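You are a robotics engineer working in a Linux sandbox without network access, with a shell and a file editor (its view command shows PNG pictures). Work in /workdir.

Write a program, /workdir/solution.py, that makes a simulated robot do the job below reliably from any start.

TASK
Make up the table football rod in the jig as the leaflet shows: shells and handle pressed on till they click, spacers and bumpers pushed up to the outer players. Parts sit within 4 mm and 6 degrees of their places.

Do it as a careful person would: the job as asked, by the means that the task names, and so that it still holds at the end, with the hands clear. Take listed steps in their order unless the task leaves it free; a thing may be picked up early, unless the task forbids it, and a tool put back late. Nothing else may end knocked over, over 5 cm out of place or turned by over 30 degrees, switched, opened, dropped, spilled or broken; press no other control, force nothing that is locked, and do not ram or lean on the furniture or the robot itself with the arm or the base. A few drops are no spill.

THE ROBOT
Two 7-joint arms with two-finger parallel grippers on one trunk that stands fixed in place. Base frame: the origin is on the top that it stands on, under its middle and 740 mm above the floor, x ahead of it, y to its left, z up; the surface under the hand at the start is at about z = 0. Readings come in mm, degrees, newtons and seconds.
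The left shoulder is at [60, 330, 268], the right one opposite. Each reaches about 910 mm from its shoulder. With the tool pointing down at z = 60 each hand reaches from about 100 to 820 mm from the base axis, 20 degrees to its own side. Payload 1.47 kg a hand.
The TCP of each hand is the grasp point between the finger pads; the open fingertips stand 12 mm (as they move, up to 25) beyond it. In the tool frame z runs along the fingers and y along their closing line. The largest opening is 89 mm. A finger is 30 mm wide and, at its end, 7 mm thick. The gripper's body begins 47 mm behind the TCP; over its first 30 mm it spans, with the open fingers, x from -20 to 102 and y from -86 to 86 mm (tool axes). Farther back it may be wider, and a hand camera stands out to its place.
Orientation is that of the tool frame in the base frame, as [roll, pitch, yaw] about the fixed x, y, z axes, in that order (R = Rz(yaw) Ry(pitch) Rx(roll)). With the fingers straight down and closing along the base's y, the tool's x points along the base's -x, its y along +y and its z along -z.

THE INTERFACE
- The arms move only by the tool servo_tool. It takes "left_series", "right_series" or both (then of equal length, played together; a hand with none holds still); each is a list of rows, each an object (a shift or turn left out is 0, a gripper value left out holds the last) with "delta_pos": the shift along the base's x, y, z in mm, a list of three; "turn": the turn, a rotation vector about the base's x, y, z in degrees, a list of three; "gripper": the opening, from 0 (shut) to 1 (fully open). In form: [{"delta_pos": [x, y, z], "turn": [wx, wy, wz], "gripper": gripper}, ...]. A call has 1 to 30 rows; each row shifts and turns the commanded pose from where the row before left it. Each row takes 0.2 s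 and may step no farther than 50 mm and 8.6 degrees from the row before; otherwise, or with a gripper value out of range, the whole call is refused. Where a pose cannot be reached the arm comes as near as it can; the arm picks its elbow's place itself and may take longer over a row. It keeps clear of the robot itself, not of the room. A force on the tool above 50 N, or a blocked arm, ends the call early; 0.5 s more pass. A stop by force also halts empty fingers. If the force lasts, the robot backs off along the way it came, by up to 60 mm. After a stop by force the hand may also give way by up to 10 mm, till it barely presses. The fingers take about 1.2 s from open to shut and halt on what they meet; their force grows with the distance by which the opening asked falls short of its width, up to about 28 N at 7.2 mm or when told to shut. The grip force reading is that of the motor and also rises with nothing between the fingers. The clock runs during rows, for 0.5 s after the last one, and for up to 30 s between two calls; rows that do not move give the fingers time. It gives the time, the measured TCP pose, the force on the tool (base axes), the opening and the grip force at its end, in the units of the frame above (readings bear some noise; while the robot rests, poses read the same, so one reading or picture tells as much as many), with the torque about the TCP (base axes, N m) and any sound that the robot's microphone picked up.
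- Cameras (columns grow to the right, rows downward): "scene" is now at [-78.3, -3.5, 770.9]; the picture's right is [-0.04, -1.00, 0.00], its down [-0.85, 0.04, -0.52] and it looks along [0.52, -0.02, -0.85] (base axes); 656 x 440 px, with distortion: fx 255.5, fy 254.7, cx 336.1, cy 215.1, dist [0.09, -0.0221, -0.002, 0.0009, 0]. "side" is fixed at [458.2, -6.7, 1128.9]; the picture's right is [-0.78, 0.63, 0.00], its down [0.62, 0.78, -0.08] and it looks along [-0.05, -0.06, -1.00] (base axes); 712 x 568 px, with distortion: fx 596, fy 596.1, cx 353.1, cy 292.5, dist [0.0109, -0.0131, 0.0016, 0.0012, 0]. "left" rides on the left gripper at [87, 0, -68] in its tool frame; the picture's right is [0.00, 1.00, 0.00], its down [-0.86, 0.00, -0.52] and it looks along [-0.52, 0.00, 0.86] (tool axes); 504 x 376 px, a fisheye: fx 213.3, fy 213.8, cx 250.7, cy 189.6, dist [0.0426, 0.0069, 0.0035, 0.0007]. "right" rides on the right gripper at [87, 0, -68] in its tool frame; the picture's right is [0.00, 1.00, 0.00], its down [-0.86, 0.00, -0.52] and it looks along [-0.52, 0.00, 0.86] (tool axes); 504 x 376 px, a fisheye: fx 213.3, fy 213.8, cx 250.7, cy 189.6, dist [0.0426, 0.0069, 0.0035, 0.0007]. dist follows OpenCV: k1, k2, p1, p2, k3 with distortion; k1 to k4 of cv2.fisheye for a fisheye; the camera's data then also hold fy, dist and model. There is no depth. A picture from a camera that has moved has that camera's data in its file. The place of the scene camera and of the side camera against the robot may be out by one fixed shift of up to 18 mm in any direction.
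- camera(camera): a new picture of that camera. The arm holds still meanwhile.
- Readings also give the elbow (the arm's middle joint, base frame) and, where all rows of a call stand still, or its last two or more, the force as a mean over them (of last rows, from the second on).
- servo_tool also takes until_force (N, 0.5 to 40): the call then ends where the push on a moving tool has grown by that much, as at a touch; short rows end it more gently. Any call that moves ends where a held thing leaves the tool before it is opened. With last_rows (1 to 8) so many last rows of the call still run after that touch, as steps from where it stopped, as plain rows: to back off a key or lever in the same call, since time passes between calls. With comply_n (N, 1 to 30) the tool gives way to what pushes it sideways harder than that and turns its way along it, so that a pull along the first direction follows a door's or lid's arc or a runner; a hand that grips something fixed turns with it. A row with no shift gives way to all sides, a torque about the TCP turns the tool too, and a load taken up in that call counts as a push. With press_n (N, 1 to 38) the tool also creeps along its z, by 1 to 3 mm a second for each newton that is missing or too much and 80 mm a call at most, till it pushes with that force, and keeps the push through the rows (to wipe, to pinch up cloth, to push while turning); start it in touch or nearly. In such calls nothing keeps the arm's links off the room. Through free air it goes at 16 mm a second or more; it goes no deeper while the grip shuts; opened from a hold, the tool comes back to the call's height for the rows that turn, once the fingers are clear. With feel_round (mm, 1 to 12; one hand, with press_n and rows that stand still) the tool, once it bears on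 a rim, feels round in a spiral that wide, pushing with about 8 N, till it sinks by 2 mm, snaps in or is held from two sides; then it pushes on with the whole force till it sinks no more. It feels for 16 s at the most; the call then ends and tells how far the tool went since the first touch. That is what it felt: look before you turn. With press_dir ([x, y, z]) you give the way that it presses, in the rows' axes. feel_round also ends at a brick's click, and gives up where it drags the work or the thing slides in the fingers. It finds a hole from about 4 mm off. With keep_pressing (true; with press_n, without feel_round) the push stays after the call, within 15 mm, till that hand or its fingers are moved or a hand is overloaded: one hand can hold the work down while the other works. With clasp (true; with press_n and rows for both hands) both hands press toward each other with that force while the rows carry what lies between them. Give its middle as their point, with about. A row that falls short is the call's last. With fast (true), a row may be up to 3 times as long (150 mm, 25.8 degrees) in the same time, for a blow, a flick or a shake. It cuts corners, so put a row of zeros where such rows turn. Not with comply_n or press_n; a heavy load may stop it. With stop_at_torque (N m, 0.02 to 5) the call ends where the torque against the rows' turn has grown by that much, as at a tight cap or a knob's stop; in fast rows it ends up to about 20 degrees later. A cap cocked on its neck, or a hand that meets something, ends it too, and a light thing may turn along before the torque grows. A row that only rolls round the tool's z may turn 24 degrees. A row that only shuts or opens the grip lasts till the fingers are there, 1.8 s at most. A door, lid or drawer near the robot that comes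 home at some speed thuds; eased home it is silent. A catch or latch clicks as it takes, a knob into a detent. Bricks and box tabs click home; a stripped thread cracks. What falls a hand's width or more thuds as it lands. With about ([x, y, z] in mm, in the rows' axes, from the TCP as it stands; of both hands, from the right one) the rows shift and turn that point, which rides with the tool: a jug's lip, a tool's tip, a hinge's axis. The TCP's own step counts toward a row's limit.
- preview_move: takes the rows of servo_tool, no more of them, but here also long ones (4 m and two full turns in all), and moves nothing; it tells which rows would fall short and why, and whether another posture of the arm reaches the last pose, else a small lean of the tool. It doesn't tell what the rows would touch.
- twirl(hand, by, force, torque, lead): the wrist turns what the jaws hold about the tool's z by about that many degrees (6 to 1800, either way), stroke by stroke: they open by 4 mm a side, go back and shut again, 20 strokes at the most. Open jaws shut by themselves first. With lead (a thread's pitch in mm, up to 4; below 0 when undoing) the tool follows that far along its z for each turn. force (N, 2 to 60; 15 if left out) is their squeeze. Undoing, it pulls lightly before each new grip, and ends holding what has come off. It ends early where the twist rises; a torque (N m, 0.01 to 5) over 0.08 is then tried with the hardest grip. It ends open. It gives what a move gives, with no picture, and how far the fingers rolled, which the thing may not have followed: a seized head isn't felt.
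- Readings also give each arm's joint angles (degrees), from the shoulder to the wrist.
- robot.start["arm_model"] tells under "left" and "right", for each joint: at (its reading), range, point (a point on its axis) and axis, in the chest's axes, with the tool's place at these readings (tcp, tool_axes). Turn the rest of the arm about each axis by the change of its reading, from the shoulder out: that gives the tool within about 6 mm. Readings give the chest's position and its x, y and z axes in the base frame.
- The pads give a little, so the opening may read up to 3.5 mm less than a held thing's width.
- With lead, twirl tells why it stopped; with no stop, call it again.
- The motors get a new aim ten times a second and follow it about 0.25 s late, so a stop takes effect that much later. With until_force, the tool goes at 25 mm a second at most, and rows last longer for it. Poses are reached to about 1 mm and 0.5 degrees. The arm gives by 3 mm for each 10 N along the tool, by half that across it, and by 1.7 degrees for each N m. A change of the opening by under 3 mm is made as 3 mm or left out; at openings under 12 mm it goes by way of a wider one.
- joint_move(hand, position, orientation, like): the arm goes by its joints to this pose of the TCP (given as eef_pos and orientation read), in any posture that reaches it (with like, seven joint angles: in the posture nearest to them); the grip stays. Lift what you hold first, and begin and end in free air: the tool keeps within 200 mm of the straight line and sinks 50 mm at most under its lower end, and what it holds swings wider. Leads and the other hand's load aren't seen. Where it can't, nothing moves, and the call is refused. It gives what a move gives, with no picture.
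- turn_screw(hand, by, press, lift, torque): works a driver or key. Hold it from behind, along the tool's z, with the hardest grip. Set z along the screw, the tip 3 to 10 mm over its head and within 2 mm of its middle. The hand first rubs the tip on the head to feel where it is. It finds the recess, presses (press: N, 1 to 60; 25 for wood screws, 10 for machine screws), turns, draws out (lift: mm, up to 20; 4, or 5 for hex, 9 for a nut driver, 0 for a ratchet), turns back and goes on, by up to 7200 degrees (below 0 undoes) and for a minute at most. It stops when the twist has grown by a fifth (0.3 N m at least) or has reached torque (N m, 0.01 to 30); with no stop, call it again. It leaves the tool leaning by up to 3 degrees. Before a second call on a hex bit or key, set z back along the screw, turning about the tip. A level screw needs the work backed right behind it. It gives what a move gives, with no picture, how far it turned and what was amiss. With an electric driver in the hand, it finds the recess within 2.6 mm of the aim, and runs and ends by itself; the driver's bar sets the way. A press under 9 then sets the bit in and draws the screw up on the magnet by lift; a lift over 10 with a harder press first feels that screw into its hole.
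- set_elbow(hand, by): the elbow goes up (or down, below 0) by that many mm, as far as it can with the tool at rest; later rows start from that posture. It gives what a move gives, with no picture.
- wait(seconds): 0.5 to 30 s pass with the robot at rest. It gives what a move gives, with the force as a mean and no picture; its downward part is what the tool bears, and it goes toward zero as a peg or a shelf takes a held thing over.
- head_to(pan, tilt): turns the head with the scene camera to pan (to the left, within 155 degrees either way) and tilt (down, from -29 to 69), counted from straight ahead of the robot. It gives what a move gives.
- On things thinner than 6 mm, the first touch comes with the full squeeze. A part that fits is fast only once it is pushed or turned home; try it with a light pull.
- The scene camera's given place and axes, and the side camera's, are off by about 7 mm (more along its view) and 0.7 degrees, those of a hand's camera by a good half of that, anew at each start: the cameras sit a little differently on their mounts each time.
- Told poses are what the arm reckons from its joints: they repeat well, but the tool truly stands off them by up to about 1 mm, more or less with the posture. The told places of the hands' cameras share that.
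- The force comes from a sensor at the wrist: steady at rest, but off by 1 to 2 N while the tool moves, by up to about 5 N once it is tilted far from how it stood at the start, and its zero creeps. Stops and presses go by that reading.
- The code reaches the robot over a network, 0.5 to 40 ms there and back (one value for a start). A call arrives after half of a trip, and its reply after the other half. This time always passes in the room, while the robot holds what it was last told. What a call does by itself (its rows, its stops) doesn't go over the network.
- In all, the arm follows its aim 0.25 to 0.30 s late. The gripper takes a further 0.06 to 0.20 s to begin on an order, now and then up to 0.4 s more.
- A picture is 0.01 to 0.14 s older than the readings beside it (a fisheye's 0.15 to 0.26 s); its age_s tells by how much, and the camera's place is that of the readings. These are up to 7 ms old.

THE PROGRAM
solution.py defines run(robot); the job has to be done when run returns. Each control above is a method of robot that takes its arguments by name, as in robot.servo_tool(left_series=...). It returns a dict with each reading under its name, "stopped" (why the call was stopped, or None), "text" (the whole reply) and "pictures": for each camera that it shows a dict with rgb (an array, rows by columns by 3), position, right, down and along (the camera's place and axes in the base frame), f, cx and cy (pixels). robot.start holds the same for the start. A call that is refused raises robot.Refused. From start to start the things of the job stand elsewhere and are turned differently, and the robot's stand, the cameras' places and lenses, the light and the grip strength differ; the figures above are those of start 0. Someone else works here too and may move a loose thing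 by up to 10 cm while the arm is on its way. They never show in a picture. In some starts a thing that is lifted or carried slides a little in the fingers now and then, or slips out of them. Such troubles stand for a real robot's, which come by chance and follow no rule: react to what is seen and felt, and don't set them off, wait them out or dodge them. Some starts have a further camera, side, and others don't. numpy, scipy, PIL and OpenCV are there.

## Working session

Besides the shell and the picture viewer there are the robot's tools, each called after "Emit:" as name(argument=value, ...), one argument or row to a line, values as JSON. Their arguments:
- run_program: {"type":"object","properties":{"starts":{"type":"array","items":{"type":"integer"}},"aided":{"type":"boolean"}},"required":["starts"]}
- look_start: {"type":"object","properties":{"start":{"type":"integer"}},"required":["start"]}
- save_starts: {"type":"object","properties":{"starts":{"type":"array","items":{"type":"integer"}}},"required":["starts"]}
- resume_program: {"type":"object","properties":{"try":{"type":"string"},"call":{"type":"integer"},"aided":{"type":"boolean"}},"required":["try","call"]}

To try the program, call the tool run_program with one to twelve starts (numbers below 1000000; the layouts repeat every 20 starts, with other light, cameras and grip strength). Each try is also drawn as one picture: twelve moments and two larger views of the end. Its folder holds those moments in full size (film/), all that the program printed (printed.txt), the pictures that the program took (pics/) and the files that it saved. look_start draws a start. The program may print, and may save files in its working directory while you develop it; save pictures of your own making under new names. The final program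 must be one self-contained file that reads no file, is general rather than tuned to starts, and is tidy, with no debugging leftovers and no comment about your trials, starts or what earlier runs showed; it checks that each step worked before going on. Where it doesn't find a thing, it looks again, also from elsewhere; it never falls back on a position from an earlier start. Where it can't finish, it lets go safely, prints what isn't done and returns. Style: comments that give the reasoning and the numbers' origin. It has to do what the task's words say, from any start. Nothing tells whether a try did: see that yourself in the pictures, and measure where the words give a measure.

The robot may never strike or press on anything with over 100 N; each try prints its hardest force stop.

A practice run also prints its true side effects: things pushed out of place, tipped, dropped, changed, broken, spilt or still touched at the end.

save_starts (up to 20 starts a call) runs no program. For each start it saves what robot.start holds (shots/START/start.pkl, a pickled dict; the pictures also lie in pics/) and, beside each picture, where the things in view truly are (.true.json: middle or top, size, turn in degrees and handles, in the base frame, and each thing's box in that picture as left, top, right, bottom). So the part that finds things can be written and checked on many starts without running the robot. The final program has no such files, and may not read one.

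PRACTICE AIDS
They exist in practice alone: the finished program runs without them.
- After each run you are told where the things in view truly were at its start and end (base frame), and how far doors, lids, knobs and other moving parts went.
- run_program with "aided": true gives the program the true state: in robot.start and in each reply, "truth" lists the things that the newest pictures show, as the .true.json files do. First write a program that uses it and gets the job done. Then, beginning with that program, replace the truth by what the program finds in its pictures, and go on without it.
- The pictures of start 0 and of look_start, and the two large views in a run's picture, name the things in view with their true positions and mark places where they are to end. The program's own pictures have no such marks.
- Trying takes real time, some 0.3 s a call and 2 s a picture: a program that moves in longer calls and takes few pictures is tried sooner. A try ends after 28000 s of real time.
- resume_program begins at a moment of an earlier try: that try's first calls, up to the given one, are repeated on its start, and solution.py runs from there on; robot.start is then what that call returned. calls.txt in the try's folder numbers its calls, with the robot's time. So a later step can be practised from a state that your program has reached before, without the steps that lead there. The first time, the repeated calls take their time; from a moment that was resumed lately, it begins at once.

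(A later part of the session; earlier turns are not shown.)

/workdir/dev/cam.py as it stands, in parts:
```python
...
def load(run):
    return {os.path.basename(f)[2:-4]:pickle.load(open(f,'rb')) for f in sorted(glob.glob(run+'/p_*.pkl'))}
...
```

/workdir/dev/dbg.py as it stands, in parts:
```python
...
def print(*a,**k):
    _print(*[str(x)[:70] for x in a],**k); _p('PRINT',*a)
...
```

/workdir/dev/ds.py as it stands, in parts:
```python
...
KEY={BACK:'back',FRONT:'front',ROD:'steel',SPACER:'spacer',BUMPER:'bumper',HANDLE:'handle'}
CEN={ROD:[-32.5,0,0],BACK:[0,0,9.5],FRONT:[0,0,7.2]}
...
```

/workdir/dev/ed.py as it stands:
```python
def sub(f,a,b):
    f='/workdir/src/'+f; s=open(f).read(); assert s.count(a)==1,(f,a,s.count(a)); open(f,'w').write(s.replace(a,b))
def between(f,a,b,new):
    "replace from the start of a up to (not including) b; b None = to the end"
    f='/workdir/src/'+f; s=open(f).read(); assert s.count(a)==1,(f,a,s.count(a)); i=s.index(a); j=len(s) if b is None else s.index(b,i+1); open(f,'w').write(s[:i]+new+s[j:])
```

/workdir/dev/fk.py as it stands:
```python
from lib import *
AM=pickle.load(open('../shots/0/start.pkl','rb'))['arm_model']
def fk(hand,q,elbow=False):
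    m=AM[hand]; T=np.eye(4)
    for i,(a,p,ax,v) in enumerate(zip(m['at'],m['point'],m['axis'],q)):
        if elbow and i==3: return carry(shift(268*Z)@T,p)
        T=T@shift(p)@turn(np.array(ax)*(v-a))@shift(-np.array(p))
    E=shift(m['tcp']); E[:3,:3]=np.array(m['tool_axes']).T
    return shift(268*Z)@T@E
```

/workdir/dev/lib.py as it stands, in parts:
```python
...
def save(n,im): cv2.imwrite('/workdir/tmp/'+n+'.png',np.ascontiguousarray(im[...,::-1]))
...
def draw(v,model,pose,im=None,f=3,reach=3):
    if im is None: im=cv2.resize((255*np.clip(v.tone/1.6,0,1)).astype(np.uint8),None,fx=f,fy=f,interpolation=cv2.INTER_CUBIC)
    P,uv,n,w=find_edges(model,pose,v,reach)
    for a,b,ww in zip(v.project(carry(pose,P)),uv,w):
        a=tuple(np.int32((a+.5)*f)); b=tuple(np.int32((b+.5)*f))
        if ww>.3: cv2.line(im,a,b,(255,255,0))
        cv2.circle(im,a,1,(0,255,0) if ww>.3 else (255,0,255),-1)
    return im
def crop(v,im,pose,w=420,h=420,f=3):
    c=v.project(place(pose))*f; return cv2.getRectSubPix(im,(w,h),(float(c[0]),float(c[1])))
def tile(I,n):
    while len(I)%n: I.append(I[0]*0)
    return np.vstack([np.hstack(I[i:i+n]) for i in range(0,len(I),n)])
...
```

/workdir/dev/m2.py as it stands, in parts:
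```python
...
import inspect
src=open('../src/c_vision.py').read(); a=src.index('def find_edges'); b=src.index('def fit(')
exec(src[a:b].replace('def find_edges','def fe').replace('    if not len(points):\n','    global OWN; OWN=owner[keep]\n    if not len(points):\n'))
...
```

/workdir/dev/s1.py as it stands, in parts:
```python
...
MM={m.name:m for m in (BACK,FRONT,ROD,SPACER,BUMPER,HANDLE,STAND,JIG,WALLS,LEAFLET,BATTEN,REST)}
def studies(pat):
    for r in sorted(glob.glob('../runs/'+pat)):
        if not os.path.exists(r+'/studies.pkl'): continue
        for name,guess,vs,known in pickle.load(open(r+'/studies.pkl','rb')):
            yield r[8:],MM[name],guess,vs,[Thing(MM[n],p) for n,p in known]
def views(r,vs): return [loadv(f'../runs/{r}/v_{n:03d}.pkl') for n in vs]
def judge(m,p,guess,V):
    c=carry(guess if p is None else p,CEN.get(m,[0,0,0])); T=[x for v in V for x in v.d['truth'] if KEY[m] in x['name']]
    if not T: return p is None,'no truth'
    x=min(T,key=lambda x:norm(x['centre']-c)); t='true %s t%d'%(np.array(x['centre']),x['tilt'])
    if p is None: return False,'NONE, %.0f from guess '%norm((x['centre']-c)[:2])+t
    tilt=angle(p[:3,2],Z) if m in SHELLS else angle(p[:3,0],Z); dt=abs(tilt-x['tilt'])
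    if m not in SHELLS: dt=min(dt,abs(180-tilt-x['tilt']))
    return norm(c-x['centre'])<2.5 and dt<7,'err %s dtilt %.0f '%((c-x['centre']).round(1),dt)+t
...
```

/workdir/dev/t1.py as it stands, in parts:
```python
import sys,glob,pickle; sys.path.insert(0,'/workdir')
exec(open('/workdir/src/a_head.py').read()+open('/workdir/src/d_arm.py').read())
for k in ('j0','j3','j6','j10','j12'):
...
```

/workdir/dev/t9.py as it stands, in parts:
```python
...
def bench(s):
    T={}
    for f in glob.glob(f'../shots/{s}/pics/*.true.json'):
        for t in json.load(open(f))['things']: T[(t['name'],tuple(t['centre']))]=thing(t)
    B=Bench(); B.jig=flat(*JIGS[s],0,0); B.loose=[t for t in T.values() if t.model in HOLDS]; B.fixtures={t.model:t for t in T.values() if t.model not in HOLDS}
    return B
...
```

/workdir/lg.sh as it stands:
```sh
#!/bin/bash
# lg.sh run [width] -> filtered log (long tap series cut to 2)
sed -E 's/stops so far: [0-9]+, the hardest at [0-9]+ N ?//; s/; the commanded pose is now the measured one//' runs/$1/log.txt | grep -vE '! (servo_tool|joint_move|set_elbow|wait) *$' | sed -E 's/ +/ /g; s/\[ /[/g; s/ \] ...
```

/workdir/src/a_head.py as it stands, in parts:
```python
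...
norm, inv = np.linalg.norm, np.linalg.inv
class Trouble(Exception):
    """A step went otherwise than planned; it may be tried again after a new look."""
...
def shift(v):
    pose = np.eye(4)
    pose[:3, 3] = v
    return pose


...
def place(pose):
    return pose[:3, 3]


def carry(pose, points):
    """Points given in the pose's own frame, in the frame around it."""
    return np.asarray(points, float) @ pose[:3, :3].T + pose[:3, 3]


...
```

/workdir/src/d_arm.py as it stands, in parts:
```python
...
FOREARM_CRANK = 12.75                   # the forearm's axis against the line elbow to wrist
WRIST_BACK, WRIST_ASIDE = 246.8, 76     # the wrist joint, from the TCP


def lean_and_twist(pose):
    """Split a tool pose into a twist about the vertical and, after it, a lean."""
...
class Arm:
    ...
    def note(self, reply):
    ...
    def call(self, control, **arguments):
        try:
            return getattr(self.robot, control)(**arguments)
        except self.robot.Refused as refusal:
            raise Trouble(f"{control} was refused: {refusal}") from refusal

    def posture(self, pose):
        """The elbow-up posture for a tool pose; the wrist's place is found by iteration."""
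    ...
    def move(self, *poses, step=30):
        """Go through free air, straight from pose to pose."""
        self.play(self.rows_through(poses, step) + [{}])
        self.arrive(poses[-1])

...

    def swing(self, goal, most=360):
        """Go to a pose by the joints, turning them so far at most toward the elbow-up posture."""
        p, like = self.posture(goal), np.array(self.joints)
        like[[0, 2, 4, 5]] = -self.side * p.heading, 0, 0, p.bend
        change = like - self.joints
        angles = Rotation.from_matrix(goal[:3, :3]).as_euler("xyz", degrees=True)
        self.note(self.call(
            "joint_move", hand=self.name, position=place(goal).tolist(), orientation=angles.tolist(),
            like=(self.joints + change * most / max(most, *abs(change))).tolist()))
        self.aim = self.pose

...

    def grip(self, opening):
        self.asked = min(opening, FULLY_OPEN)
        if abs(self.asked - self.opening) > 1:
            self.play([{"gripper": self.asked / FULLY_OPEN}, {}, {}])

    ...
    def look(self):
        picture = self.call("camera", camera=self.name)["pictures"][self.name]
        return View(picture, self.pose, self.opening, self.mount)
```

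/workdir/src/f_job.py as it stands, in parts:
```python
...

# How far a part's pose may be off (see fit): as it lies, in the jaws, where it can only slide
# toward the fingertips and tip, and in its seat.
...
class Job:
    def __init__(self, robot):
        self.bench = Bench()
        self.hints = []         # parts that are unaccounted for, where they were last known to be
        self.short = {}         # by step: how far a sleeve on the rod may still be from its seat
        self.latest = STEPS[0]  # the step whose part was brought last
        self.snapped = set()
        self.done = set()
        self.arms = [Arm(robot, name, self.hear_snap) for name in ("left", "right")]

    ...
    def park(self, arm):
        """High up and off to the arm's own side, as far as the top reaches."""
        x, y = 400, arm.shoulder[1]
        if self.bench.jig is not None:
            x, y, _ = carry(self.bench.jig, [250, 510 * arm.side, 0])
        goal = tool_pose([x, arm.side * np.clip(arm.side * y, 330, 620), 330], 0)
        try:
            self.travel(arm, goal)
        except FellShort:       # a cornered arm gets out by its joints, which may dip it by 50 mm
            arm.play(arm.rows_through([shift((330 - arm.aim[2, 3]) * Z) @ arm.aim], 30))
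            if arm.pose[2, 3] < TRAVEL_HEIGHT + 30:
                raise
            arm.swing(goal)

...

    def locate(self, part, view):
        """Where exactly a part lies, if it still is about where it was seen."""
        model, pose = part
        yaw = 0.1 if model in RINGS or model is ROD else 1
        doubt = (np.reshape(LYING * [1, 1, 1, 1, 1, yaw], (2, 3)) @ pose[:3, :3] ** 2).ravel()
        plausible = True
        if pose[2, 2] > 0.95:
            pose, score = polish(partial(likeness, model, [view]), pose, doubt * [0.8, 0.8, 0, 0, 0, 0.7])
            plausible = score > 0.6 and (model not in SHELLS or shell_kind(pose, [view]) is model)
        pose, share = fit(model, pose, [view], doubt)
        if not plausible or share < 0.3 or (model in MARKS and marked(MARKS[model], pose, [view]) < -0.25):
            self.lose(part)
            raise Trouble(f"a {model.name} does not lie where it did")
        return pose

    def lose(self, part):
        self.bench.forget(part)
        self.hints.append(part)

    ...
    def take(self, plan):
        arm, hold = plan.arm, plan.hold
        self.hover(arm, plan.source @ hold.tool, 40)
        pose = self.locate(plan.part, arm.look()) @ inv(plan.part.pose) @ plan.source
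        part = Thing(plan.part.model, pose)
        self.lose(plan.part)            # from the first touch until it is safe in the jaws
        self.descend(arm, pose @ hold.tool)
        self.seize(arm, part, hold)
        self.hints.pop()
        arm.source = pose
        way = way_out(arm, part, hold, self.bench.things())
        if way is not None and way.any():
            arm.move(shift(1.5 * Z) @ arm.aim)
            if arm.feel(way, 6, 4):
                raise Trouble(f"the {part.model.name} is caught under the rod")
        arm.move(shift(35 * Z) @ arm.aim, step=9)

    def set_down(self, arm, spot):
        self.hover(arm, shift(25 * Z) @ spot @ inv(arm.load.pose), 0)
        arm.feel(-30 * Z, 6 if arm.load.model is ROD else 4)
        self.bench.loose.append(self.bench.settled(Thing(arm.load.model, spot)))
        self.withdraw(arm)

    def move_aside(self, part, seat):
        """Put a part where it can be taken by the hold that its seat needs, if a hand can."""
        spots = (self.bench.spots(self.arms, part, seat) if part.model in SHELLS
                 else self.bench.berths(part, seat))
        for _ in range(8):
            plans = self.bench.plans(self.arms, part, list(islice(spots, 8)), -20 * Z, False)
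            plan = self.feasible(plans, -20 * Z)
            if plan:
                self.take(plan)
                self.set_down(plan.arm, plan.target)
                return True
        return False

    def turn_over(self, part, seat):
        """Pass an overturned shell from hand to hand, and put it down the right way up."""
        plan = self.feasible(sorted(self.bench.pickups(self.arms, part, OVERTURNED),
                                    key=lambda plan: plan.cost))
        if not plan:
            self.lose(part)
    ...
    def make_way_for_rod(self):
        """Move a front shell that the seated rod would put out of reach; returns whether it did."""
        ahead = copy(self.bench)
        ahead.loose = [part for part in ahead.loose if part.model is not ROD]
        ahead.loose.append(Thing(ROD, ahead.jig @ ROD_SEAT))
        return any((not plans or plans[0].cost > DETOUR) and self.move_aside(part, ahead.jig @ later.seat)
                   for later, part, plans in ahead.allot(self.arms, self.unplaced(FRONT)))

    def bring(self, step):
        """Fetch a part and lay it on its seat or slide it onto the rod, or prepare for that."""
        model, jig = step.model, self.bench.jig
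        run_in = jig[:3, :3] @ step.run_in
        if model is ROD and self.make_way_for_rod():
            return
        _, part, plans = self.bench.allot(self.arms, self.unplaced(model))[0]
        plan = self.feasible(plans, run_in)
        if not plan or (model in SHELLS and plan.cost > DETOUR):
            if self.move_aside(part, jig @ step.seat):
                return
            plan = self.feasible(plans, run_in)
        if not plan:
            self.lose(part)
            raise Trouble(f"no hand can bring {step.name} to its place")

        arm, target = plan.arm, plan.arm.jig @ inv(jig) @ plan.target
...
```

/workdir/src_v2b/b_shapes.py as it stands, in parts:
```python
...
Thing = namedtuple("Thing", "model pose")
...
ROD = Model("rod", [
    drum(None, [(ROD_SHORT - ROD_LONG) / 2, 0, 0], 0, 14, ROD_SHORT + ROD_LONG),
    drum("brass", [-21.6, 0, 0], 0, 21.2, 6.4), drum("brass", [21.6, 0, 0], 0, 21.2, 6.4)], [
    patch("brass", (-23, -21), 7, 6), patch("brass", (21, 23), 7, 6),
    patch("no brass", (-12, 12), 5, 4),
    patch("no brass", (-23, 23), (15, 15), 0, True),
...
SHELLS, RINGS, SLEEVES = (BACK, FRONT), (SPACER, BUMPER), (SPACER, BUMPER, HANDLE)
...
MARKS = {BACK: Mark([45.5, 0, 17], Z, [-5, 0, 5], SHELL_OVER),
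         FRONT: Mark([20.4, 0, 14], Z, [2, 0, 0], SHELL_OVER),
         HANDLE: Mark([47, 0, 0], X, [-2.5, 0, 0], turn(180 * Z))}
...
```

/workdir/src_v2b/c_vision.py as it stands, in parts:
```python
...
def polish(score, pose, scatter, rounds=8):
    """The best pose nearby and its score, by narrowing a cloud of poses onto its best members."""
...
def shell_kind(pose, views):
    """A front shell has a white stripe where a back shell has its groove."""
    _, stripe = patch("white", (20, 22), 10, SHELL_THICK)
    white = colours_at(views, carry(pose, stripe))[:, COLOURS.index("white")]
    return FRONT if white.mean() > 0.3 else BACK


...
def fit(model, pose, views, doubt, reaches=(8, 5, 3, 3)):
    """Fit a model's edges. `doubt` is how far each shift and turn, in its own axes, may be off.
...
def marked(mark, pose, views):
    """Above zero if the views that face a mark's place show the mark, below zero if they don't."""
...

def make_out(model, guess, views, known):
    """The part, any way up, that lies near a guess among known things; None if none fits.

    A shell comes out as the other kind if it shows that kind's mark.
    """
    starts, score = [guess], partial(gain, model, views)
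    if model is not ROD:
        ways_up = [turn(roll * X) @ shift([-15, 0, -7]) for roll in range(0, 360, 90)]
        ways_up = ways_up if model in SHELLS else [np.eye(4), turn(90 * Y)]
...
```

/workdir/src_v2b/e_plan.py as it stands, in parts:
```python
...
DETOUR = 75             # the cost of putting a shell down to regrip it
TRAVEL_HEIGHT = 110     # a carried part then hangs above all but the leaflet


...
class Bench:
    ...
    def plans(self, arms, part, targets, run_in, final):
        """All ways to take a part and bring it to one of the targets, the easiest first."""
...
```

```bash
cd /workdir; ./lg.sh 027_start56 170 | grep -E "TAKE|seen|STUDY" | head -16; echo; ./lg.sh 027_start76 200 | grep -B4 -A3 "fell short"; echo; ./lg.sh 027_start55 170 | sed -n '/TAKE right spacer/,$p' | grep -vE "inspect" | head -40
```

```text
c84 seen lea bat rod fr[434 -423]/145:0.99 fr[390 -592]/-61:0.98 ba[394 197]/116:0.97 fr[274 -396]/146:0.97 ba[210 386]/-118:0.91 ba[235 242]/-9:0.88 ba[242 45]/156:0.48 
c90 STUDY handle [22, 23, 24] [355 -125.2 26.5] -> ha [353 -124.9 26.8] up [0 0.9 0.3] err [0 0.1 -0.2] -0.1 tilt 89
c99 TAKE left back cost 68 w 25.6 [210.1 386.5 0] tw 62/24 -> [257.3 378.9 0] tw -90/24
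c114 TAKE left back cost 53 w 31.6 [257.3 378.9 0] tw 90/12 -> [139.5 -190.2 24] tw -0/12
c139 TAKE left back cost 25 w 31.6 [394.1 196.8 0] tw 116/0 -> [139.6 -40.2 24] tw -0/0
c173 TAKE right back cost 23 w 31.6 [235.1 242.3 0] tw -9/0 -> [139.8 109.8 24] tw -0/0
c198 TAKE right front cost 15 w 25.6 [434.4 -423.2 0] tw -35/0 -> [425.5 -413.3 0] tw -90/0
c213 TAKE right front cost 14 w 25.6 [389.6 -591.8 0] tw -61/0 -> [391.8 -551.1 0] tw -45/0
c228 TAKE right front cost 12 w 31.6 [391.8 -551.1 0] tw -45/0 -> [391.8 -551.1 0] tw -45/0
c241 TAKE right front cost 12 w 31.6 [391.8 -551.1 0] tw -45/0 -> [391.8 -551.1 0] tw -45/0
c253 TAKE right front cost 12 w 31.6 [391.8 -551.1 0] tw -45/0 -> [391.8 -551.1 0] tw -45/0
c265 TAKE right front cost 12 w 31.6 [391.8 -551.1 0] tw -45/0 -> [391.8 -551.1 0] tw -45/0
c277 TAKE right front cost 12 w 31.6 [391.8 -551.1 0] tw -45/0 -> [391.8 -551.1 0] tw -45/0
c289 TAKE right front cost 12 w 31.6 [391.8 -551.1 0] tw -45/0 -> [391.8 -551.1 0] tw -45/0
c325 TAKE right front cost 12 w 31.6 [391.8 -551.1 0] tw -45/0 -> [391.8 -551.1 0] tw -45/0
c338 TAKE right front cost 12 w 31.6 [391.8 -551.1 0] tw -45/0 -> [391.8 -551.1 0] tw -45/0

c514 feel push l [0 -23.3 0] -> True went [-0.5 -18 -0.8] at [160.5 178.4 54.3] F [-0.9 1.6 -0.1] g 17.6
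c516 PUSH the left bumper short -0.6 snapped False tw -90/20 seat-truth err [0.8 1 1] -90.0 tilt 90
c520 TAKE right bumper cost 204 w 26.0 [367.5 -287.5 25] tw 4/0 -> [155 -231 38] tw 0/40
c523 fit locate bumper [65] [2.1 -3.2 0.1 0 0 -0] share 0.46 pres 0.86 err [10.5 0.9 0.1] 88.7 tilt 90
c529 PRINT Setback: the right hand fell short of its aim.
c533 feel set_down r [0 0 -30] -> True went [-0.7 -0.4 -25.1] at [374.3 -287.6 58.2] F [-0.8 -1 0.9] g 23.1
c544 STUDY bumper [66, 67, 68] [375.5 -287.1 25.1] -> bu [364.2 -288.7 25.2] up [0 0 1] err [-0.8 0.3 0.2] 79.2 tilt 90
c547 TAKE right bumper cost 218 w 26.0 [364.2 -288.7 25] tw 4/0 -> [155 -231 38] tw 0/30

c382 TAKE right spacer cost 213 w 12.0 [320.5 -282.9 22.5] tw -1/0 -> [154.6 -212.3 38] tw -0/40
c385 fit locate spacer [55] [-0.2 -0.4 0.1 0 0 -0.1] share 1.00 pres 1.00 err [0.4 0.8 0.6] 82.0 tilt 90
c392 fit see_load spacer [56] [0 0 0 0 0 -0] share 0.00 pres 0.05 err [-0.3 0.6 0.3] 87.9 tilt 89
c395 feel thread r [0 22 0] -> False went [0.6 22.7 0.1] at [177.2 -332.9 63.5] F [0.8 -0.4 -0.8] g 12.0
c396 feel bring r [0.2 95 0] -> False went [0.2 96.1 0.2] at [176.9 -237.5 63.6] F [0.8 -0.4 -0.7] g 12.0
c404 feel push r [0.1 37.9 0] -> True went [-0.2 32.3 -0.7] at [163.9 -232.2 53] F [1 -1.6 -0.6] g 17.6
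c406 PUSH the right spacer short -0.4 snapped False tw 90/30 seat-truth err [-0.4 -1.3 1] 89.9 tilt 90
c409 TAKE right bumper cost 43 w 30 [324.5 -64.2 25] tw -91/0 -> [155.4 150.7 38] tw -90/20
c412 fit locate bumper [57] [5.4 0.8 -0.1 0 0 0.1] share 0.96 pres 0.98 err [-0.6 1.1 -0.1] -89.7 tilt 90
c421 fit see_load bumper [58] [-0.1 0 0.2 0 0 -0] share 0.89 pres 0.98 err [0.3 0.3 -0.2] 90.0 tilt 90
c424 feel thread r [0 -22 0] -> True went [-0.4 -14.8 1] at [159.6 204.3 52.3] F [0.5 -0.7 -1.7] g 29.6
c425 feel thread r [0.3 -7.2 -1] -> False went [0.6 -6.6 -1.1] at [160.2 197.7 51.2] F [0.8 -0.5 -0.7] g 29.6
c426 feel bring r [-0.1 -33 0] -> False went [0.1 -32.4 -0.2] at [160 164.7 51.1] F [0.6 -0.3 -0.7] g 29.6
c437 feel push l [-0.1 -24.6 0] -> True went [-0.1 -19.2 -0.3] at [161.7 178.1 54.8] F [0.5 2.1 -0.9] g 17.6
c439 PUSH the left bumper short -0.6 snapped False tw -90/20 seat-truth err [0.4 0.7 1] 89.9 tilt 90
c443 TAKE right bumper cost 198 w 26.0 [322.2 -336.9 25] tw -1/0 -> [154.6 -231.3 38] tw -0/50
c446 fit locate bumper [59] [1.5 5.4 0.2 0 0 0] share 0.99 pres 0.96 err [0.6 0.6 0.2] 72.3 tilt 90
c453 fit see_load bumper [60] [0 0.3 0.9 0 0 -0] share 0.69 pres 0.94 err [0.9 -0.2 -0.1] 89.7 tilt 90
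c456 feel thread r [0 22 0] -> True went [0.6 14.6 -0.2] at [181.5 -348 59.7] F [1.8 -1.2 -0.6] g 23.1
c457 feel thread r [-0.5 7.4 0.2] -> True went [0 0.4 0] at [181.5 -347.6 59.7] F [1.3 -0.8 -0.5] g 23.1
  ...42 c517 feel thread r [0 9.1 0.6] -> True went [-0.1 0.2 0.1] at [182.6 -349.5 63.5] F [1 -1.5 -0.5] g 23.1
c518 PRINT Setback: the right bumper does not go over the rod's end.
c522 feel set_down r [0 0 -30] -> True went [0.1 -0.2 -25.3] at [321.7 -338.6 59] F [0.6 -0.6 0.5] g 23.1
c534 STUDY bumper [61, 62, 63] [321.6 -338.4 25] -> bu [321.4 -338.9 24.4] up [0 0 1] err [0.4 0.1 -0.6] 48.4 tilt 90
c537 TAKE right bumper cost 207 w 26.0 [321.4 -338.9 25] tw -1/0 -> [154.6 -231.3 38] tw -0/40
c540 fit locate bumper [64] [1.6 5.5 0.1 0 0 -0.1] share 0.93 pres 0.95 err [0.5 -0.1 0.1] 49.2 tilt 90
c547 fit see_load bumper [65] [0 0.2 0.4 0 0 -0] share 0.67 pres 0.94 err [0.6 -0.5 -0.1] -89.7 tilt 90
c550 feel thread r [0 22 0] -> True went [0.5 16.9 -1] at [177.7 -345.7 62.9] F [2.3 -1 -1.3] g 23.1
c551 feel thread r [-0.5 5.1 1] -> True went [0 0.1 0] at [177.7 -345.6 62.9] F [1.6 -1.2 -0.9] g 23.1
  ...27 c589 feel thread r [0 22 0] -> False went [-0.7 23.1 -0.7] at [179.3 -339.5 63.4] F [1.1 -0.5 -0.8] g 23.1
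c590 feel bring r [0.2 90 0] -> False went [-0.9 90.7 -0.5] at [179.1 -249.9 63.6] F [1.1 -0.4 -0.9] g 26.0
c598 feel push r [0.1 31.3 0] -> True went [-0.5 25.7 0.4] at [170.2 -258.2 47.5] F [1.3 -1.7 -0.1] g 17.6
c600 PUSH the right bumper short -0.4 snapped False tw 90/60 seat-truth err [-1.4 -1.3 1] 89.9 tilt 90
c603 TAKE right handle cost 143 w 33 [322.1 -176.6 26.5] tw 89/0 -> [154.3 -342.8 38] tw 90/40
c606 fit locate handle [66] [-0.7 -0.1 0.6 0 0.3 -0] share 1.00 pres 0.99 err [0.8 0.7 0.1] -0.7 tilt 89
c613 fit see_load handle [67] [-0.1 0.1 -1.9 0 3.2 0.4] share 0.85 pres 0.96 err [-0.4 -0.4 -2.1] -88.7 tilt 90
c617 feel thread r [0 22 0] -> True went [0.7 11 -0.1] at [163.2 -427.9 47.3] F [0.8 -1.2 -1] g 33.6
c618 feel thread r [-0.7 11 0.1] -> True went [-0.1 0 -0.1] at [163.1 -427.9 47.2] F [0.6 -1.3 -1.2] g 33.6
  ...7 c626 feel thread r [0 22 0] -> False went [-0.2 22.7 -0.3] at [162.4 -416.2 45.7] F [1 -1 -2.7] g 33.6
c627 feel bring r [0 11 0] -> False went [-0.3 11.4 0.1] at [162.3 -405.5 46.1] F [2.1 -1.8 -2.6] g 33.6
```

```bash
cd /workdir/dev; cat > k4.py <<'E'
from fk import *
out=[]
for f in sorted(glob.glob('../runs/%s/jm.txt'%sys.argv[1])):
    for l in open(f):
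        w=l.split(); q0=np.array(w[2:9],float); q1=np.array(w[9:16],float)
        P=np.array([place(fk(w[1],q0+s*(q1-q0))) for s in np.linspace(0,1,9)])
        d=P-np.linspace(P[0],P[-1],9); out.append((norm(d,axis=1).max(),d[:,2].min(),abs(q1-q0).max(),P[0,2],f[8:-7],w[0],w[-1]))
out.sort(reverse=True); print(len(out))
for o in out[:8]: print(np.round(o[:4],1),*o[4:])
E
python3 k4.py '027*'
```

```text
4
[ 84.6 -67.7  66.8 110. ] 027_start77 74 16
[ 64.6 -54.8  65.6 109.9] 027_start75 111 9
[ 51.3 -41.7  53.9 108.3] 027_start77 84 23
[ 27.4 -22.7  36.2 111. ] 027_start76 154 59
```

```bash
cd /workdir/dev; cat > st.py <<'E'
import glob,re,sys,collections
import numpy as np
L=collections.defaultdict(list)
for f in sorted(sum([glob.glob('../runs/%s/log.txt'%g) for g in sys.argv[1:]],[])):
    o=[];cur=None
    for l in open(f):
        m=re.search(r'TAKE (\w)\w+ (\w\w).* w ([\d.]+) .*tw (\S+)$',l)
        if m: cur=[m[1]+m[2]+(':'+m[4] if m[2] in('sp','bu','ha') and m[3] in ('12.0','26.0') else ''),0]; o.append(cur)
        if re.search('feel (thread|lay)',l): cur[1]+=1
        m=re.search(r'fit locate (\w+).*share ([\d.]+).*err \[(.*)\]',l)
        if m: L[m[1]].append((float(m[2]),round(float(np.linalg.norm(np.array(m[3].split(),float)[:2])),1),f[8:-8]+' '+l.split()[0]))
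    print(f[8:-8],*['%s=%d'%tuple(x) for x in o if x[1]>(2 if 'bu' in x[0] else 1)])
for k,v in L.items(): print(k,len(v),'low share',sorted(v)[:4],'\n    big err',sorted(v,key=lambda x:-x[1])[:3])
E
python3 st.py '027*' '024*'; grep -A75 "TAKE right bumper cost 198" ../runs/027_start55/log.txt | grep "feel thread" | awk 'NR%2==0' | sed -E 's/.*at \[ *(.*)\] F \[ *(.*)\] g.*/\1 | \2/' | tr -s ' ' | head -21
```

```text
024_start20 lba=4
024_start22 lba=5
024_start23 lba=7 lsp=42 lsp=42 lsp=42
024_start25 rba=5 rba=4 rfr=2
024_start27 lba=4
024_start29 lsp=2
024_start30
024_start32 lbu=8 rbu=7
024_start33 rfr=2
024_start37 lba=5
027_start38 lba=4
027_start40 lba=9
027_start44 lba=3 lba=2
027_start46 lba=5
027_start55 lba=3 lba=3 lba=4 rbu:-0/50=42 rbu:-0/40=27 rha=7
027_start56 lba=4
027_start57 lba=5 rha=2
027_start58 lba=4 lba=4
027_start59
027_start75 rbu=8
027_start76 rfr=2 rha=4
027_start77
back 79 low share [(0.0, 67.0, '027_start38 c115'), (0.06, 60.7, '027_start46 c146'), (0.72, 1.5, '024_start32 c157'), (0.78, 0.8, '027_start56 c178')] 
    big err [(0.0, 67.0, '027_start38 c115'), (0.06, 60.7, '027_start46 c146'), (0.91, 1.7, '027_start46 c172')]
rod 26 low share [(0.71, 0.3, '024_start23 c206'), (0.71, 0.7, '024_start37 c199'), (0.71, 2.0, '024_start27 c223'), (0.74, 0.7, '027_start46 c196')] 
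    big err [(0.71, 2.0, '024_start27 c223'), (0.76, 1.1, '024_start22 c185'), (0.86, 1.1, '027_start76 c278')]
front 219 low share [(0.04, 87.6, '027_start56 c784'), (0.06, 60.0, '024_start23 c229'), (0.75, 0.2, '027_start56 c480'), (0.75, 0.3, '027_start75 c279')] 
    big err [(0.04, 87.6, '027_start56 c784'), (0.06, 60.0, '024_start23 c229'), (0.98, 43.0, '024_start20 c241')]
spacer 47 low share [(0.46, 0.9, '027_start77 c362'), (0.48, 0.5, '027_start75 c374'), (0.48, 1.0, '027_start44 c329'), (0.49, 1.4, '024_start27 c399')] 
    big err [(0.75, 4.1, '024_start23 c470'), (0.54, 1.9, '024_start23 c570'), (0.49, 1.4, '024_start27 c399')]
bumper 42 low share [(0.46, 10.5, '027_start76 c523'), (0.47, 4.0, '024_start32 c415'), (0.47, 7.0, '024_start22 c496'), (0.62, 0.5, '024_start27 c508')] 
    big err [(0.46, 10.5, '027_start76 c523'), (0.47, 7.0, '024_start22 c496'), (0.47, 4.0, '024_start32 c415')]
handle 21 low share [(0.95, 0.5, '024_start32 c536'), (0.95, 0.5, '027_start75 c499'), (0.96, 0.5, '024_start33 c517'), (0.97, 1.1, '027_start57 c628')] 
    big err [(0.99, 1.4, '024_start27 c535'), (1.0, 1.3, '027_start77 c485'), (1.0, 1.1, '027_start55 c606')]
181.5 -347.6 59.7 | 1.3 -0.8 -0.5
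181.8 -347.8 59.9 | 1. -1.6 -1.6
181.5 -349.7 61.6 | 1.3 -2.4 -0.6
181.3 -345.7 58.8 | 2. 0.3 -0.4
179.4 -358.2 59.8 | 2.4 0.2 -0.8
182. -348.2 60.3 | 1.2 -0.4 -0.7
180.4 -354.2 59.1 | 2.5 -0.5 -0.1
181.5 -347.7 58.1 | 1.3 -1.8 -0.3
179.7 -357.1 61.7 | 2.2 -0.6 -0.4
183.1 -348.1 61. | 1.1 -2.2 -1.8
182.6 -349.4 62.6 | 0.8 -2.2 -0.2
180.7 -352.4 57.6 | 2.9 -2.4 -0.6
178.7 -359.3 59. | 3.6 0. -1.1
183. -347.2 59.4 | 0.9 0.4 -1.3
181.6 -349.4 63.2 | 0.7 -1.6 -0.2
181.4 -348.5 57.6 | 1. -1.4 -0.1
178.4 -362.1 60.1 | 2.5 -0.3 -1. 
183.2 -349.4 62.2 | 1.3 -2.8 -0.6
179.4 -356.8 57.7 | 2.7 0.7 -0.6
184.8 -349.7 61.1 | 1.2 -1.8 -0.4
182.6 -349.5 63.5 | 1. -1.5 -0.5
```

```bash
cd /workdir/dev; cat > l1.py <<'E'
from s1 import *
I=[]
for r,c in [('027_start76',523),('024_start22',496),('024_start32',415),('027_start77',362),('027_start75',374),('027_start44',329)]:
    for who,name,p0,vs,p1,sh in pickle.load(open(f'../runs/{r}/fits.pkl','rb')):
        if who=='locate' and name in('bumper','spacer'):
            v=views(r,vs)[0]
            if v.d['call']==c:
                im=draw(v,MM[name],p1); I.append(crop(v,im,p1,360,300))
save('v',tile(I,3))
E
python3 l1.py; cd ..; for r in 38 40 46 57; do grep -E "TAKE left back|feel lay l|see_load back|inspect back" runs/027_start$r/log.txt | sed -E 's/ +/ /g; s/^c[0-9]+ [0-9]+s//; s/feel lay l.*at /L /; s/ F .*//; s/cost.*->/->/' | awk '/^ ?L/{printf "%s", $0; n=1; next} {if(n)print ""; n=0; print}' | head -4 | cut -c1-230; done
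```

```text
 TAKE left back shell -> [ 239.6 -290. 24. ] tw -0/0
 fit see_load back shell [26] [ 0.6 -0.1 0.3 0. -0.1 -0.1] share 0.85 pres 0.70 err [ 0. 0. -0.1] -0.1 tilt 0
 L [ 251.9 -290.2 52.8]
 fit inspect back shell [27, 28] [ 0.7 -0.1 0.3 0. -0.6 -0.1] share 0.90 pres 0.77 err [ 0.1 -0. -0.2] -0.1 tilt 0
 TAKE left back shell -> [ 239.5 -239.8 24. ] tw -0/0
 fit see_load back shell [26] [-1.1 -0.2 -0.3 -0.1 0.2 0.1] share 0.78 pres 0.66 err [-0.5 0.3 0.1] -0.2 tilt 0
 L [ 254. -240.1 52.4]
 fit inspect back shell [27, 28] [-0.6 -0.3 -0.7 -0.1 -1.1 0.2] share 0.89 pres 0.77 err [-1.3 -0.1 -1.2] 0.1 tilt 0
 TAKE left back shell -> [ 240. -140. 24.] tw -0/0
 fit see_load back shell [26] [ 0.7 -0.1 0.7 -0.1 -0. -0.1] share 0.81 pres 0.68 err [ 0.4 0.4 -0.1] -0.4 tilt 0
 L [ 254.4 -140.5 53.2]
 fit inspect back shell [27, 28] [ 1.8 -0.1 0.3 0. -1.3 -0.3] share 0.86 pres 0.75 err [ 0.6 -0.2 -0.2] -0.4 tilt 0
 TAKE left back shell -> [240.1 60.3 24. ] tw 0/0
 fit see_load back shell [26] [-1. 0.2 -0. -0.1 0.4 0.2] share 0.79 pres 0.67 err [ 0. 0.2 -0.4] 0.6 tilt 0
 L [252.6 59.8 57.4] L [251.5 59.7 59. ] L [250.2 61. 59.8] L [253.7 59.6 57.9] L [253.3 60.7 51.8]
 fit inspect back shell [27, 28] [ 0.1 0.5 -0.3 -0. -0.9 0.2] share 0.81 pres 0.70 err [-0.1 0.8 -0.8] 0.3 tilt 0
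```

View /workdir/tmp/v.png

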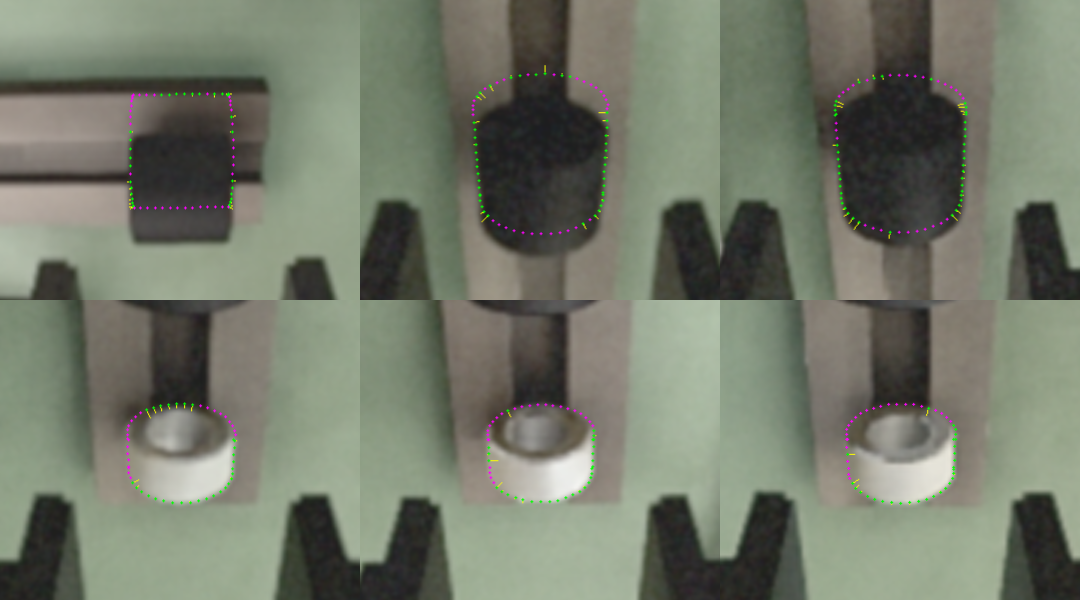

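```bash
cd /workdir/dev; cat > _e.py <<'E'
from ed import *
between('d_arm.py','    def swing(self','    def grip(self','''    def swing(self, goal):
        """Go to a pose by the joints, into the elbow-up posture. The tool may dip by 50 mm."""
        p, like = self.posture(goal), np.array(self.joints)
        like[[0, 2, 4, 5]] = -self.side * p.heading, 0, 0, p.bend
        angles = Rotation.from_matrix(goal[:3, :3]).as_euler("xyz", degrees=True)
        self.note(self.call("joint_move", hand=self.name, position=place(goal).tolist(),
                            orientation=angles.tolist(), like=like.tolist()))
        self.aim = self.pose

    def raise_elbow(self):
        """Return to the elbow-up posture that the planning assumes; the elbow drifts on the way."""
        def drifted(by):
            p = self.posture(self.pose)
            return norm(self.reply[self.name + "_elbow"] - p.elbow) > by and p.stretch > 135

        if drifted(50):
            self.note(self.call("set_elbow", hand=self.name, by=200))
            self.aim = here = self.pose
            if drifted(80):         # set_elbow takes 70 mm aside for near enough to the top
                self.move(shift(max(0, SWING_HEIGHT - here[2, 3]) * Z) @ here)
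                self.swing(self.pose)
                self.move(here)

''')
sub('d_arm.py','''# the wrist joint, from the TCP
''','''# the wrist joint, from the TCP
TRAVEL_HEIGHT = 110                     # a carried part then hangs above all but the leaflet
SWING_HEIGHT = TRAVEL_HEIGHT + 50
''')
sub('e_plan.py','''TRAVEL_HEIGHT = 110     # a carried part then hangs above all but the leaflet
''','')
sub('f_job.py','''# a cornered arm gets out by its joints, which may dip it by 50 mm''','''# a cornered arm can only get out by its joints''')
sub('f_job.py','if arm.pose[2, 3] < TRAVEL_HEIGHT + 30:','if arm.pose[2, 3] < SWING_HEIGHT:')
sub('f_job.py','''        self.short = {} ''','''        self.put_aside = []     # parts that have been laid where they are easier to take
        self.short = {} ''')
sub('f_job.py','''                self.set_down(plan.arm, plan.target)
                return True
        return False
''','''                self.set_down(plan.arm, plan.target)
                self.put_aside.append(self.bench.loose[-1])
                return True
        return False

    def worth_regripping(self, part, plans):
        return (part.model in SHELLS and all(plan.cost > DETOUR for plan in plans)
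                and not any(part is other for other in self.put_aside))
''')
sub('f_job.py','any((not plans or plans[0].cost > DETOUR) and self.move_aside','any(self.worth_regripping(part, plans) and self.move_aside')
sub('f_job.py','if not plan or (model in SHELLS and plan.cost > DETOUR):','if not plan or self.worth_regripping(part, [plan]):')
between('f_job.py','    def locate(self, part, view):','    def lose(self','')
sub('f_job.py','''        pose = self.locate(plan.part, arm.look()) @ inv(plan.part.pose) @ plan.source
        part = Thing(plan.part.model, pose)
        self.lose(plan.part)            # from the first touch until it is safe in the jaws
''','''        seen = locate(plan.part, arm.look())
        self.lose(plan.part)            # until it is safe in the jaws
        if seen is None:
            raise Trouble(f"a {plan.part.model.name} does not lie where it did")
        pose = seen @ inv(plan.part.pose) @ plan.source
        part = Thing(plan.part.model, pose)
''')
between('f_job.py','# How far a part\'s pose may be off','HELD = ','''# How far a part's pose may be off (see fit): in the jaws, where it can only slide toward the
# fingertips and tip, and in its seat.
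''')
sub('c_vision.py','''def make_out(model''','''def locate(part, view):
    """Where exactly a part lies; None unless it still is about where it was seen."""
    model, pose = part
    # It has kept its height, and a groove or a rest keeps a round part's heading.
    doubt = np.array([[5, 5, 0.3], [0.3, 0.3, 0.4 if model in RINGS or model is ROD else 4]])
    doubt = (doubt @ pose[:3, :3] ** 2).ravel()
    starts = [polish(partial(gain, model, [view]), pose, 0.8 * doubt)[0]]
    if pose[2, 2] > 0.95:
        pose, score = polish(partial(likeness, model, [view]), pose, 0.8 * doubt * [1, 1, 0, 0, 0, 1])
        if score < 0.6 or (model in SHELLS and shell_kind(pose, [view]) is not model):
            return None
    pose, share = max((fit(model, start, [view], doubt) for start in starts + [pose]),
                      key=lambda hit: hit[1])
    turned_over = model in MARKS and marked(MARKS[model], pose, [view]) < -0.25
    return pose if share > 0.3 and not turned_over else None


def make_out(model''')
E
python3 _e.py; cat > l2.py <<'E'
from s1 import *
from multiprocessing import Pool
def one(r):
    rng=np.random.default_rng(1); o=[]; n=0
    for who,name,p0,vs,p1,sh in pickle.load(open(f'../runs/{r}/fits.pkl','rb')):
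        if who=='locate':
            n+=1
            if n>20: break
            V=views(r,vs); m=MM[name]
            def err(p):
                c=carry(p,CEN.get(m,[0,0,0])); return min((c-x['centre'] for x in V[0].d['truth'] if KEY[m] in x['name']),key=norm)
            e1=err(p1)
            if norm(e1)>20: o.append((name+' moved',0,0 if locate(Thing(m,p0),V[0]) is None else 99,0,0,r)); continue
            pr=shift(np.r_[-err(p0)[:2]+rng.normal(size=2)*2.5,0])@p0
            p=locate(Thing(m,pr),V[0])
            o.append((name,norm(e1[:2]),99 if p is None else norm(err(p)[:2]),abs(e1[2]),0 if p is None else abs(err(p)[2]),r+':%d'%vs[0]))
    return o
R=[r[8:] for g in sys.argv[1:] for r in sorted(glob.glob('../runs/'+g))]
with Pool(4) as P: O=sum(P.map(one,R),[])
for k in sorted({o[0] for o in O}):
    A=np.array([o[1:5] for o in O if o[0]==k]); print(k,len(A),'mean',A.mean(0),'max',A.max(0),[(o[5],round(o[2],1)) for o in O if o[0]==k and o[2]>2.2])
E
nproc; python3 l2.py '027*' '024*'
```

```text
2multiprocessing.pool.RemoteTraceback: 
"""
Traceback (most recent call last):
  File "/workdir/dev/l2.py", line 12, in one
    e1=err(p1)
  File "/workdir/dev/l2.py", line 11, in err
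    c=carry(p,CEN.get(m,[0,0,0])); return min((c-x['centre'] for x in V[0].d['truth'] if KEY[m] in x['name']),key=norm)
                                          ~~~^^^^^^^^^^^^^^^^^^^^^^^^^^^^^^^^^^^^^^^^^^^^^^^^^^^^^^^^^^^^^^^^^^^^^^^^^^
ValueError: min() iterable argument is empty
"""

The above exception was the direct cause of the following exception:

Traceback (most recent call last):
  File "/workdir/dev/l2.py", line 19, in <module>
    with Pool(4) as P: O=sum(P.map(one,R),[])
                             ~~~~~^^^^^^^
ValueError: min() iterable argument is empty
```

```bash
cd /workdir/dev; sed -i 's/key=norm)/key=norm,default=99*X)/; s/Pool(4)/Pool(2)/' l2.py; python3 l2.py '027*' '024*'
```

```text
back shell 77 mean [0.65 0.7  0.55 0.73] max [1.65 1.91 1.13 1.57] []
back shell moved 2 mean [0. 0. 0. 0.] max [0 0 0 0] []
bumper 42 mean [1.15 0.69 0.16 0.37] max [10.56  1.7   1.88  1.3 ] []
front shell 91 mean [0.61 0.63 0.27 0.23] max [1.8  1.83 0.67 0.64] []
front shell moved 2 mean [ 0.  49.5  0.   0. ] max [ 0 99  0  0] [('024_start20', 99)]
handle 21 mean [0.7  0.81 0.25 0.66] max [1.43 1.55 0.74 2.29] []
rod 26 mean [0.77 0.78 0.15 0.46] max [1.92 1.73 0.9  1.2 ] []
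spacer 46 mean [0.78 0.73 0.65 0.34] max [4.13 3.86 4.57 2.25] [('024_start23:94', np.float64(3.9))]
spacer moved 1 mean [ 0. 99.  0.  0.] max [ 0 99  0  0] [('024_start23', 99)]
```

```bash
cd /workdir/dev; cat > _e.py <<'E'
from ed import *
sub('c_vision.py','''    starts = [polish(partial(gain, model, [view]), pose, 0.8 * doubt)[0]]
''','''    scatter = 0.8 * doubt * (doubt > 1)
    starts = [polish(partial(gain, model, [view]), pose, scatter)[0]]
''')
sub('c_vision.py','pose, 0.8 * doubt * [1, 1, 0, 0, 0, 1])','pose, scatter)')
E
python3 _e.py; cat > s2.py <<'E'
from s1 import *
I=[]; seen=set()
for r,m,guess,vs,known in studies('024*'):
    if m not in RINGS: continue
    V=views(r,vs); T=[x for v in V for x in v.d['truth'] if KEY[m] in x['name']]
    if not T: continue
    x=min(T,key=lambda x:norm(x['centre']-place(guess))); k=(r,tuple(x['centre']))
    if k in seen and x['tilt'] in range(80,100): continue
    if sum(s==k for s in list(seen))and (k,1) in seen: continue
    seen.add((k,1) if k in seen else k)
    o=make_out(m,guess,V,known); ok,s=judge(*(o or (m,None)),guess,V)
    print('  ' if ok else '!!',r[4:],m.name,vs[0],s)
    if o and not ok and len(I)<12: I+=[crop(v,draw(v,*o),o.pose,200,160) for v in V[:3]]
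if I: save('v',tile(I,6))
E
python3 s2.py
```

```text
!! start20 spacer 63 NONE, 212 from guess true [ 436. -297.   22.] t90
   start20 bumper 72 err [0.4 0.3 0. ] dtilt 1 true [ 308. -387.   13.] t0
   start20 bumper 83 err [-0.1  0.1  0.1] dtilt 1 true [ 309. -388.   13.] t0
!! start22 spacer 66 NONE, 408 from guess true [205. 131.  37.] t90
   start22 spacer 75 err [-0.6  0.7 -0.3] dtilt 3 true [ -15. -542.   13.] t90
   start22 bumper 81 err [ 0.4 -0.3 -0.1] dtilt 1 true [427.  70.  25.] t89
!! start23 spacer 70 NONE, 120 from guess true [346. 100.   6.] t180
!! start23 spacer 79 err [-0.9  1.9  2.5] dtilt 33 true [346. 100.   6.] t180
   start23 spacer 104 err [-0.3  0.3  1.4] dtilt 1 true [347.  98.   6.] t180
   start23 spacer 107 err [-0.4  0.2  0.6] dtilt 4 true [347.  98.   6.] t180
!! start23 spacer 118 err [-0.7  0.1  3.8] dtilt 31 true [351.  99.   6.] t180
!! start23 spacer 121 err [-0.6  0.2  3.8] dtilt 30 true [351.  99.   6.] t180
!! start25 spacer 62 NONE, 38 from guess true [ 228. -376.    6.] t180
!! start25 spacer 71 err [-0.9  1.1  3.8] dtilt 36 true [ 228. -376.    6.] t180
!! start25 spacer 119 NONE, 643 from guess true [205.  81.  37.] t90
   start27 spacer 66 err [-0.2  0.7  0.6] dtilt 5 true [419.   6.  22.] t90
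   start27 bumper 76 err [0.3 0.2 0.2] dtilt 3 true [ 388. -325.   23.] t99
   start29 spacer 65 err [-0.   0.7 -0.3] dtilt 2 true [ 331. -486.    6.] t0
   start29 bumper 71 err [ 0.7  0.6 -0.6] dtilt 0 true [480. -29.  25.] t90
   start30 bumper 60 err [-0.5 -0.2 -0.1] dtilt 1 true [ 445. -306.   22.] t87
!! start30 bumper 63 err [-0.2 -0.5 -0.1] dtilt 82 true [365. -40.  15.] t90
   start32 spacer 62 err [-0.4  0.9  1.2] dtilt 5 true [ 460. -119.   22.] t90
   start32 bumper 70 err [ 0.6  0.1 -0.4] dtilt 0 true [ 458. -170.   25.] t90
   start33 spacer 61 err [-0.3  0.2  0.3] dtilt 3 true [440. 146.  22.] t90
   start33 bumper 69 err [0.3 0.1 0.3] dtilt 0 true [253. 254.  19.] t135
```

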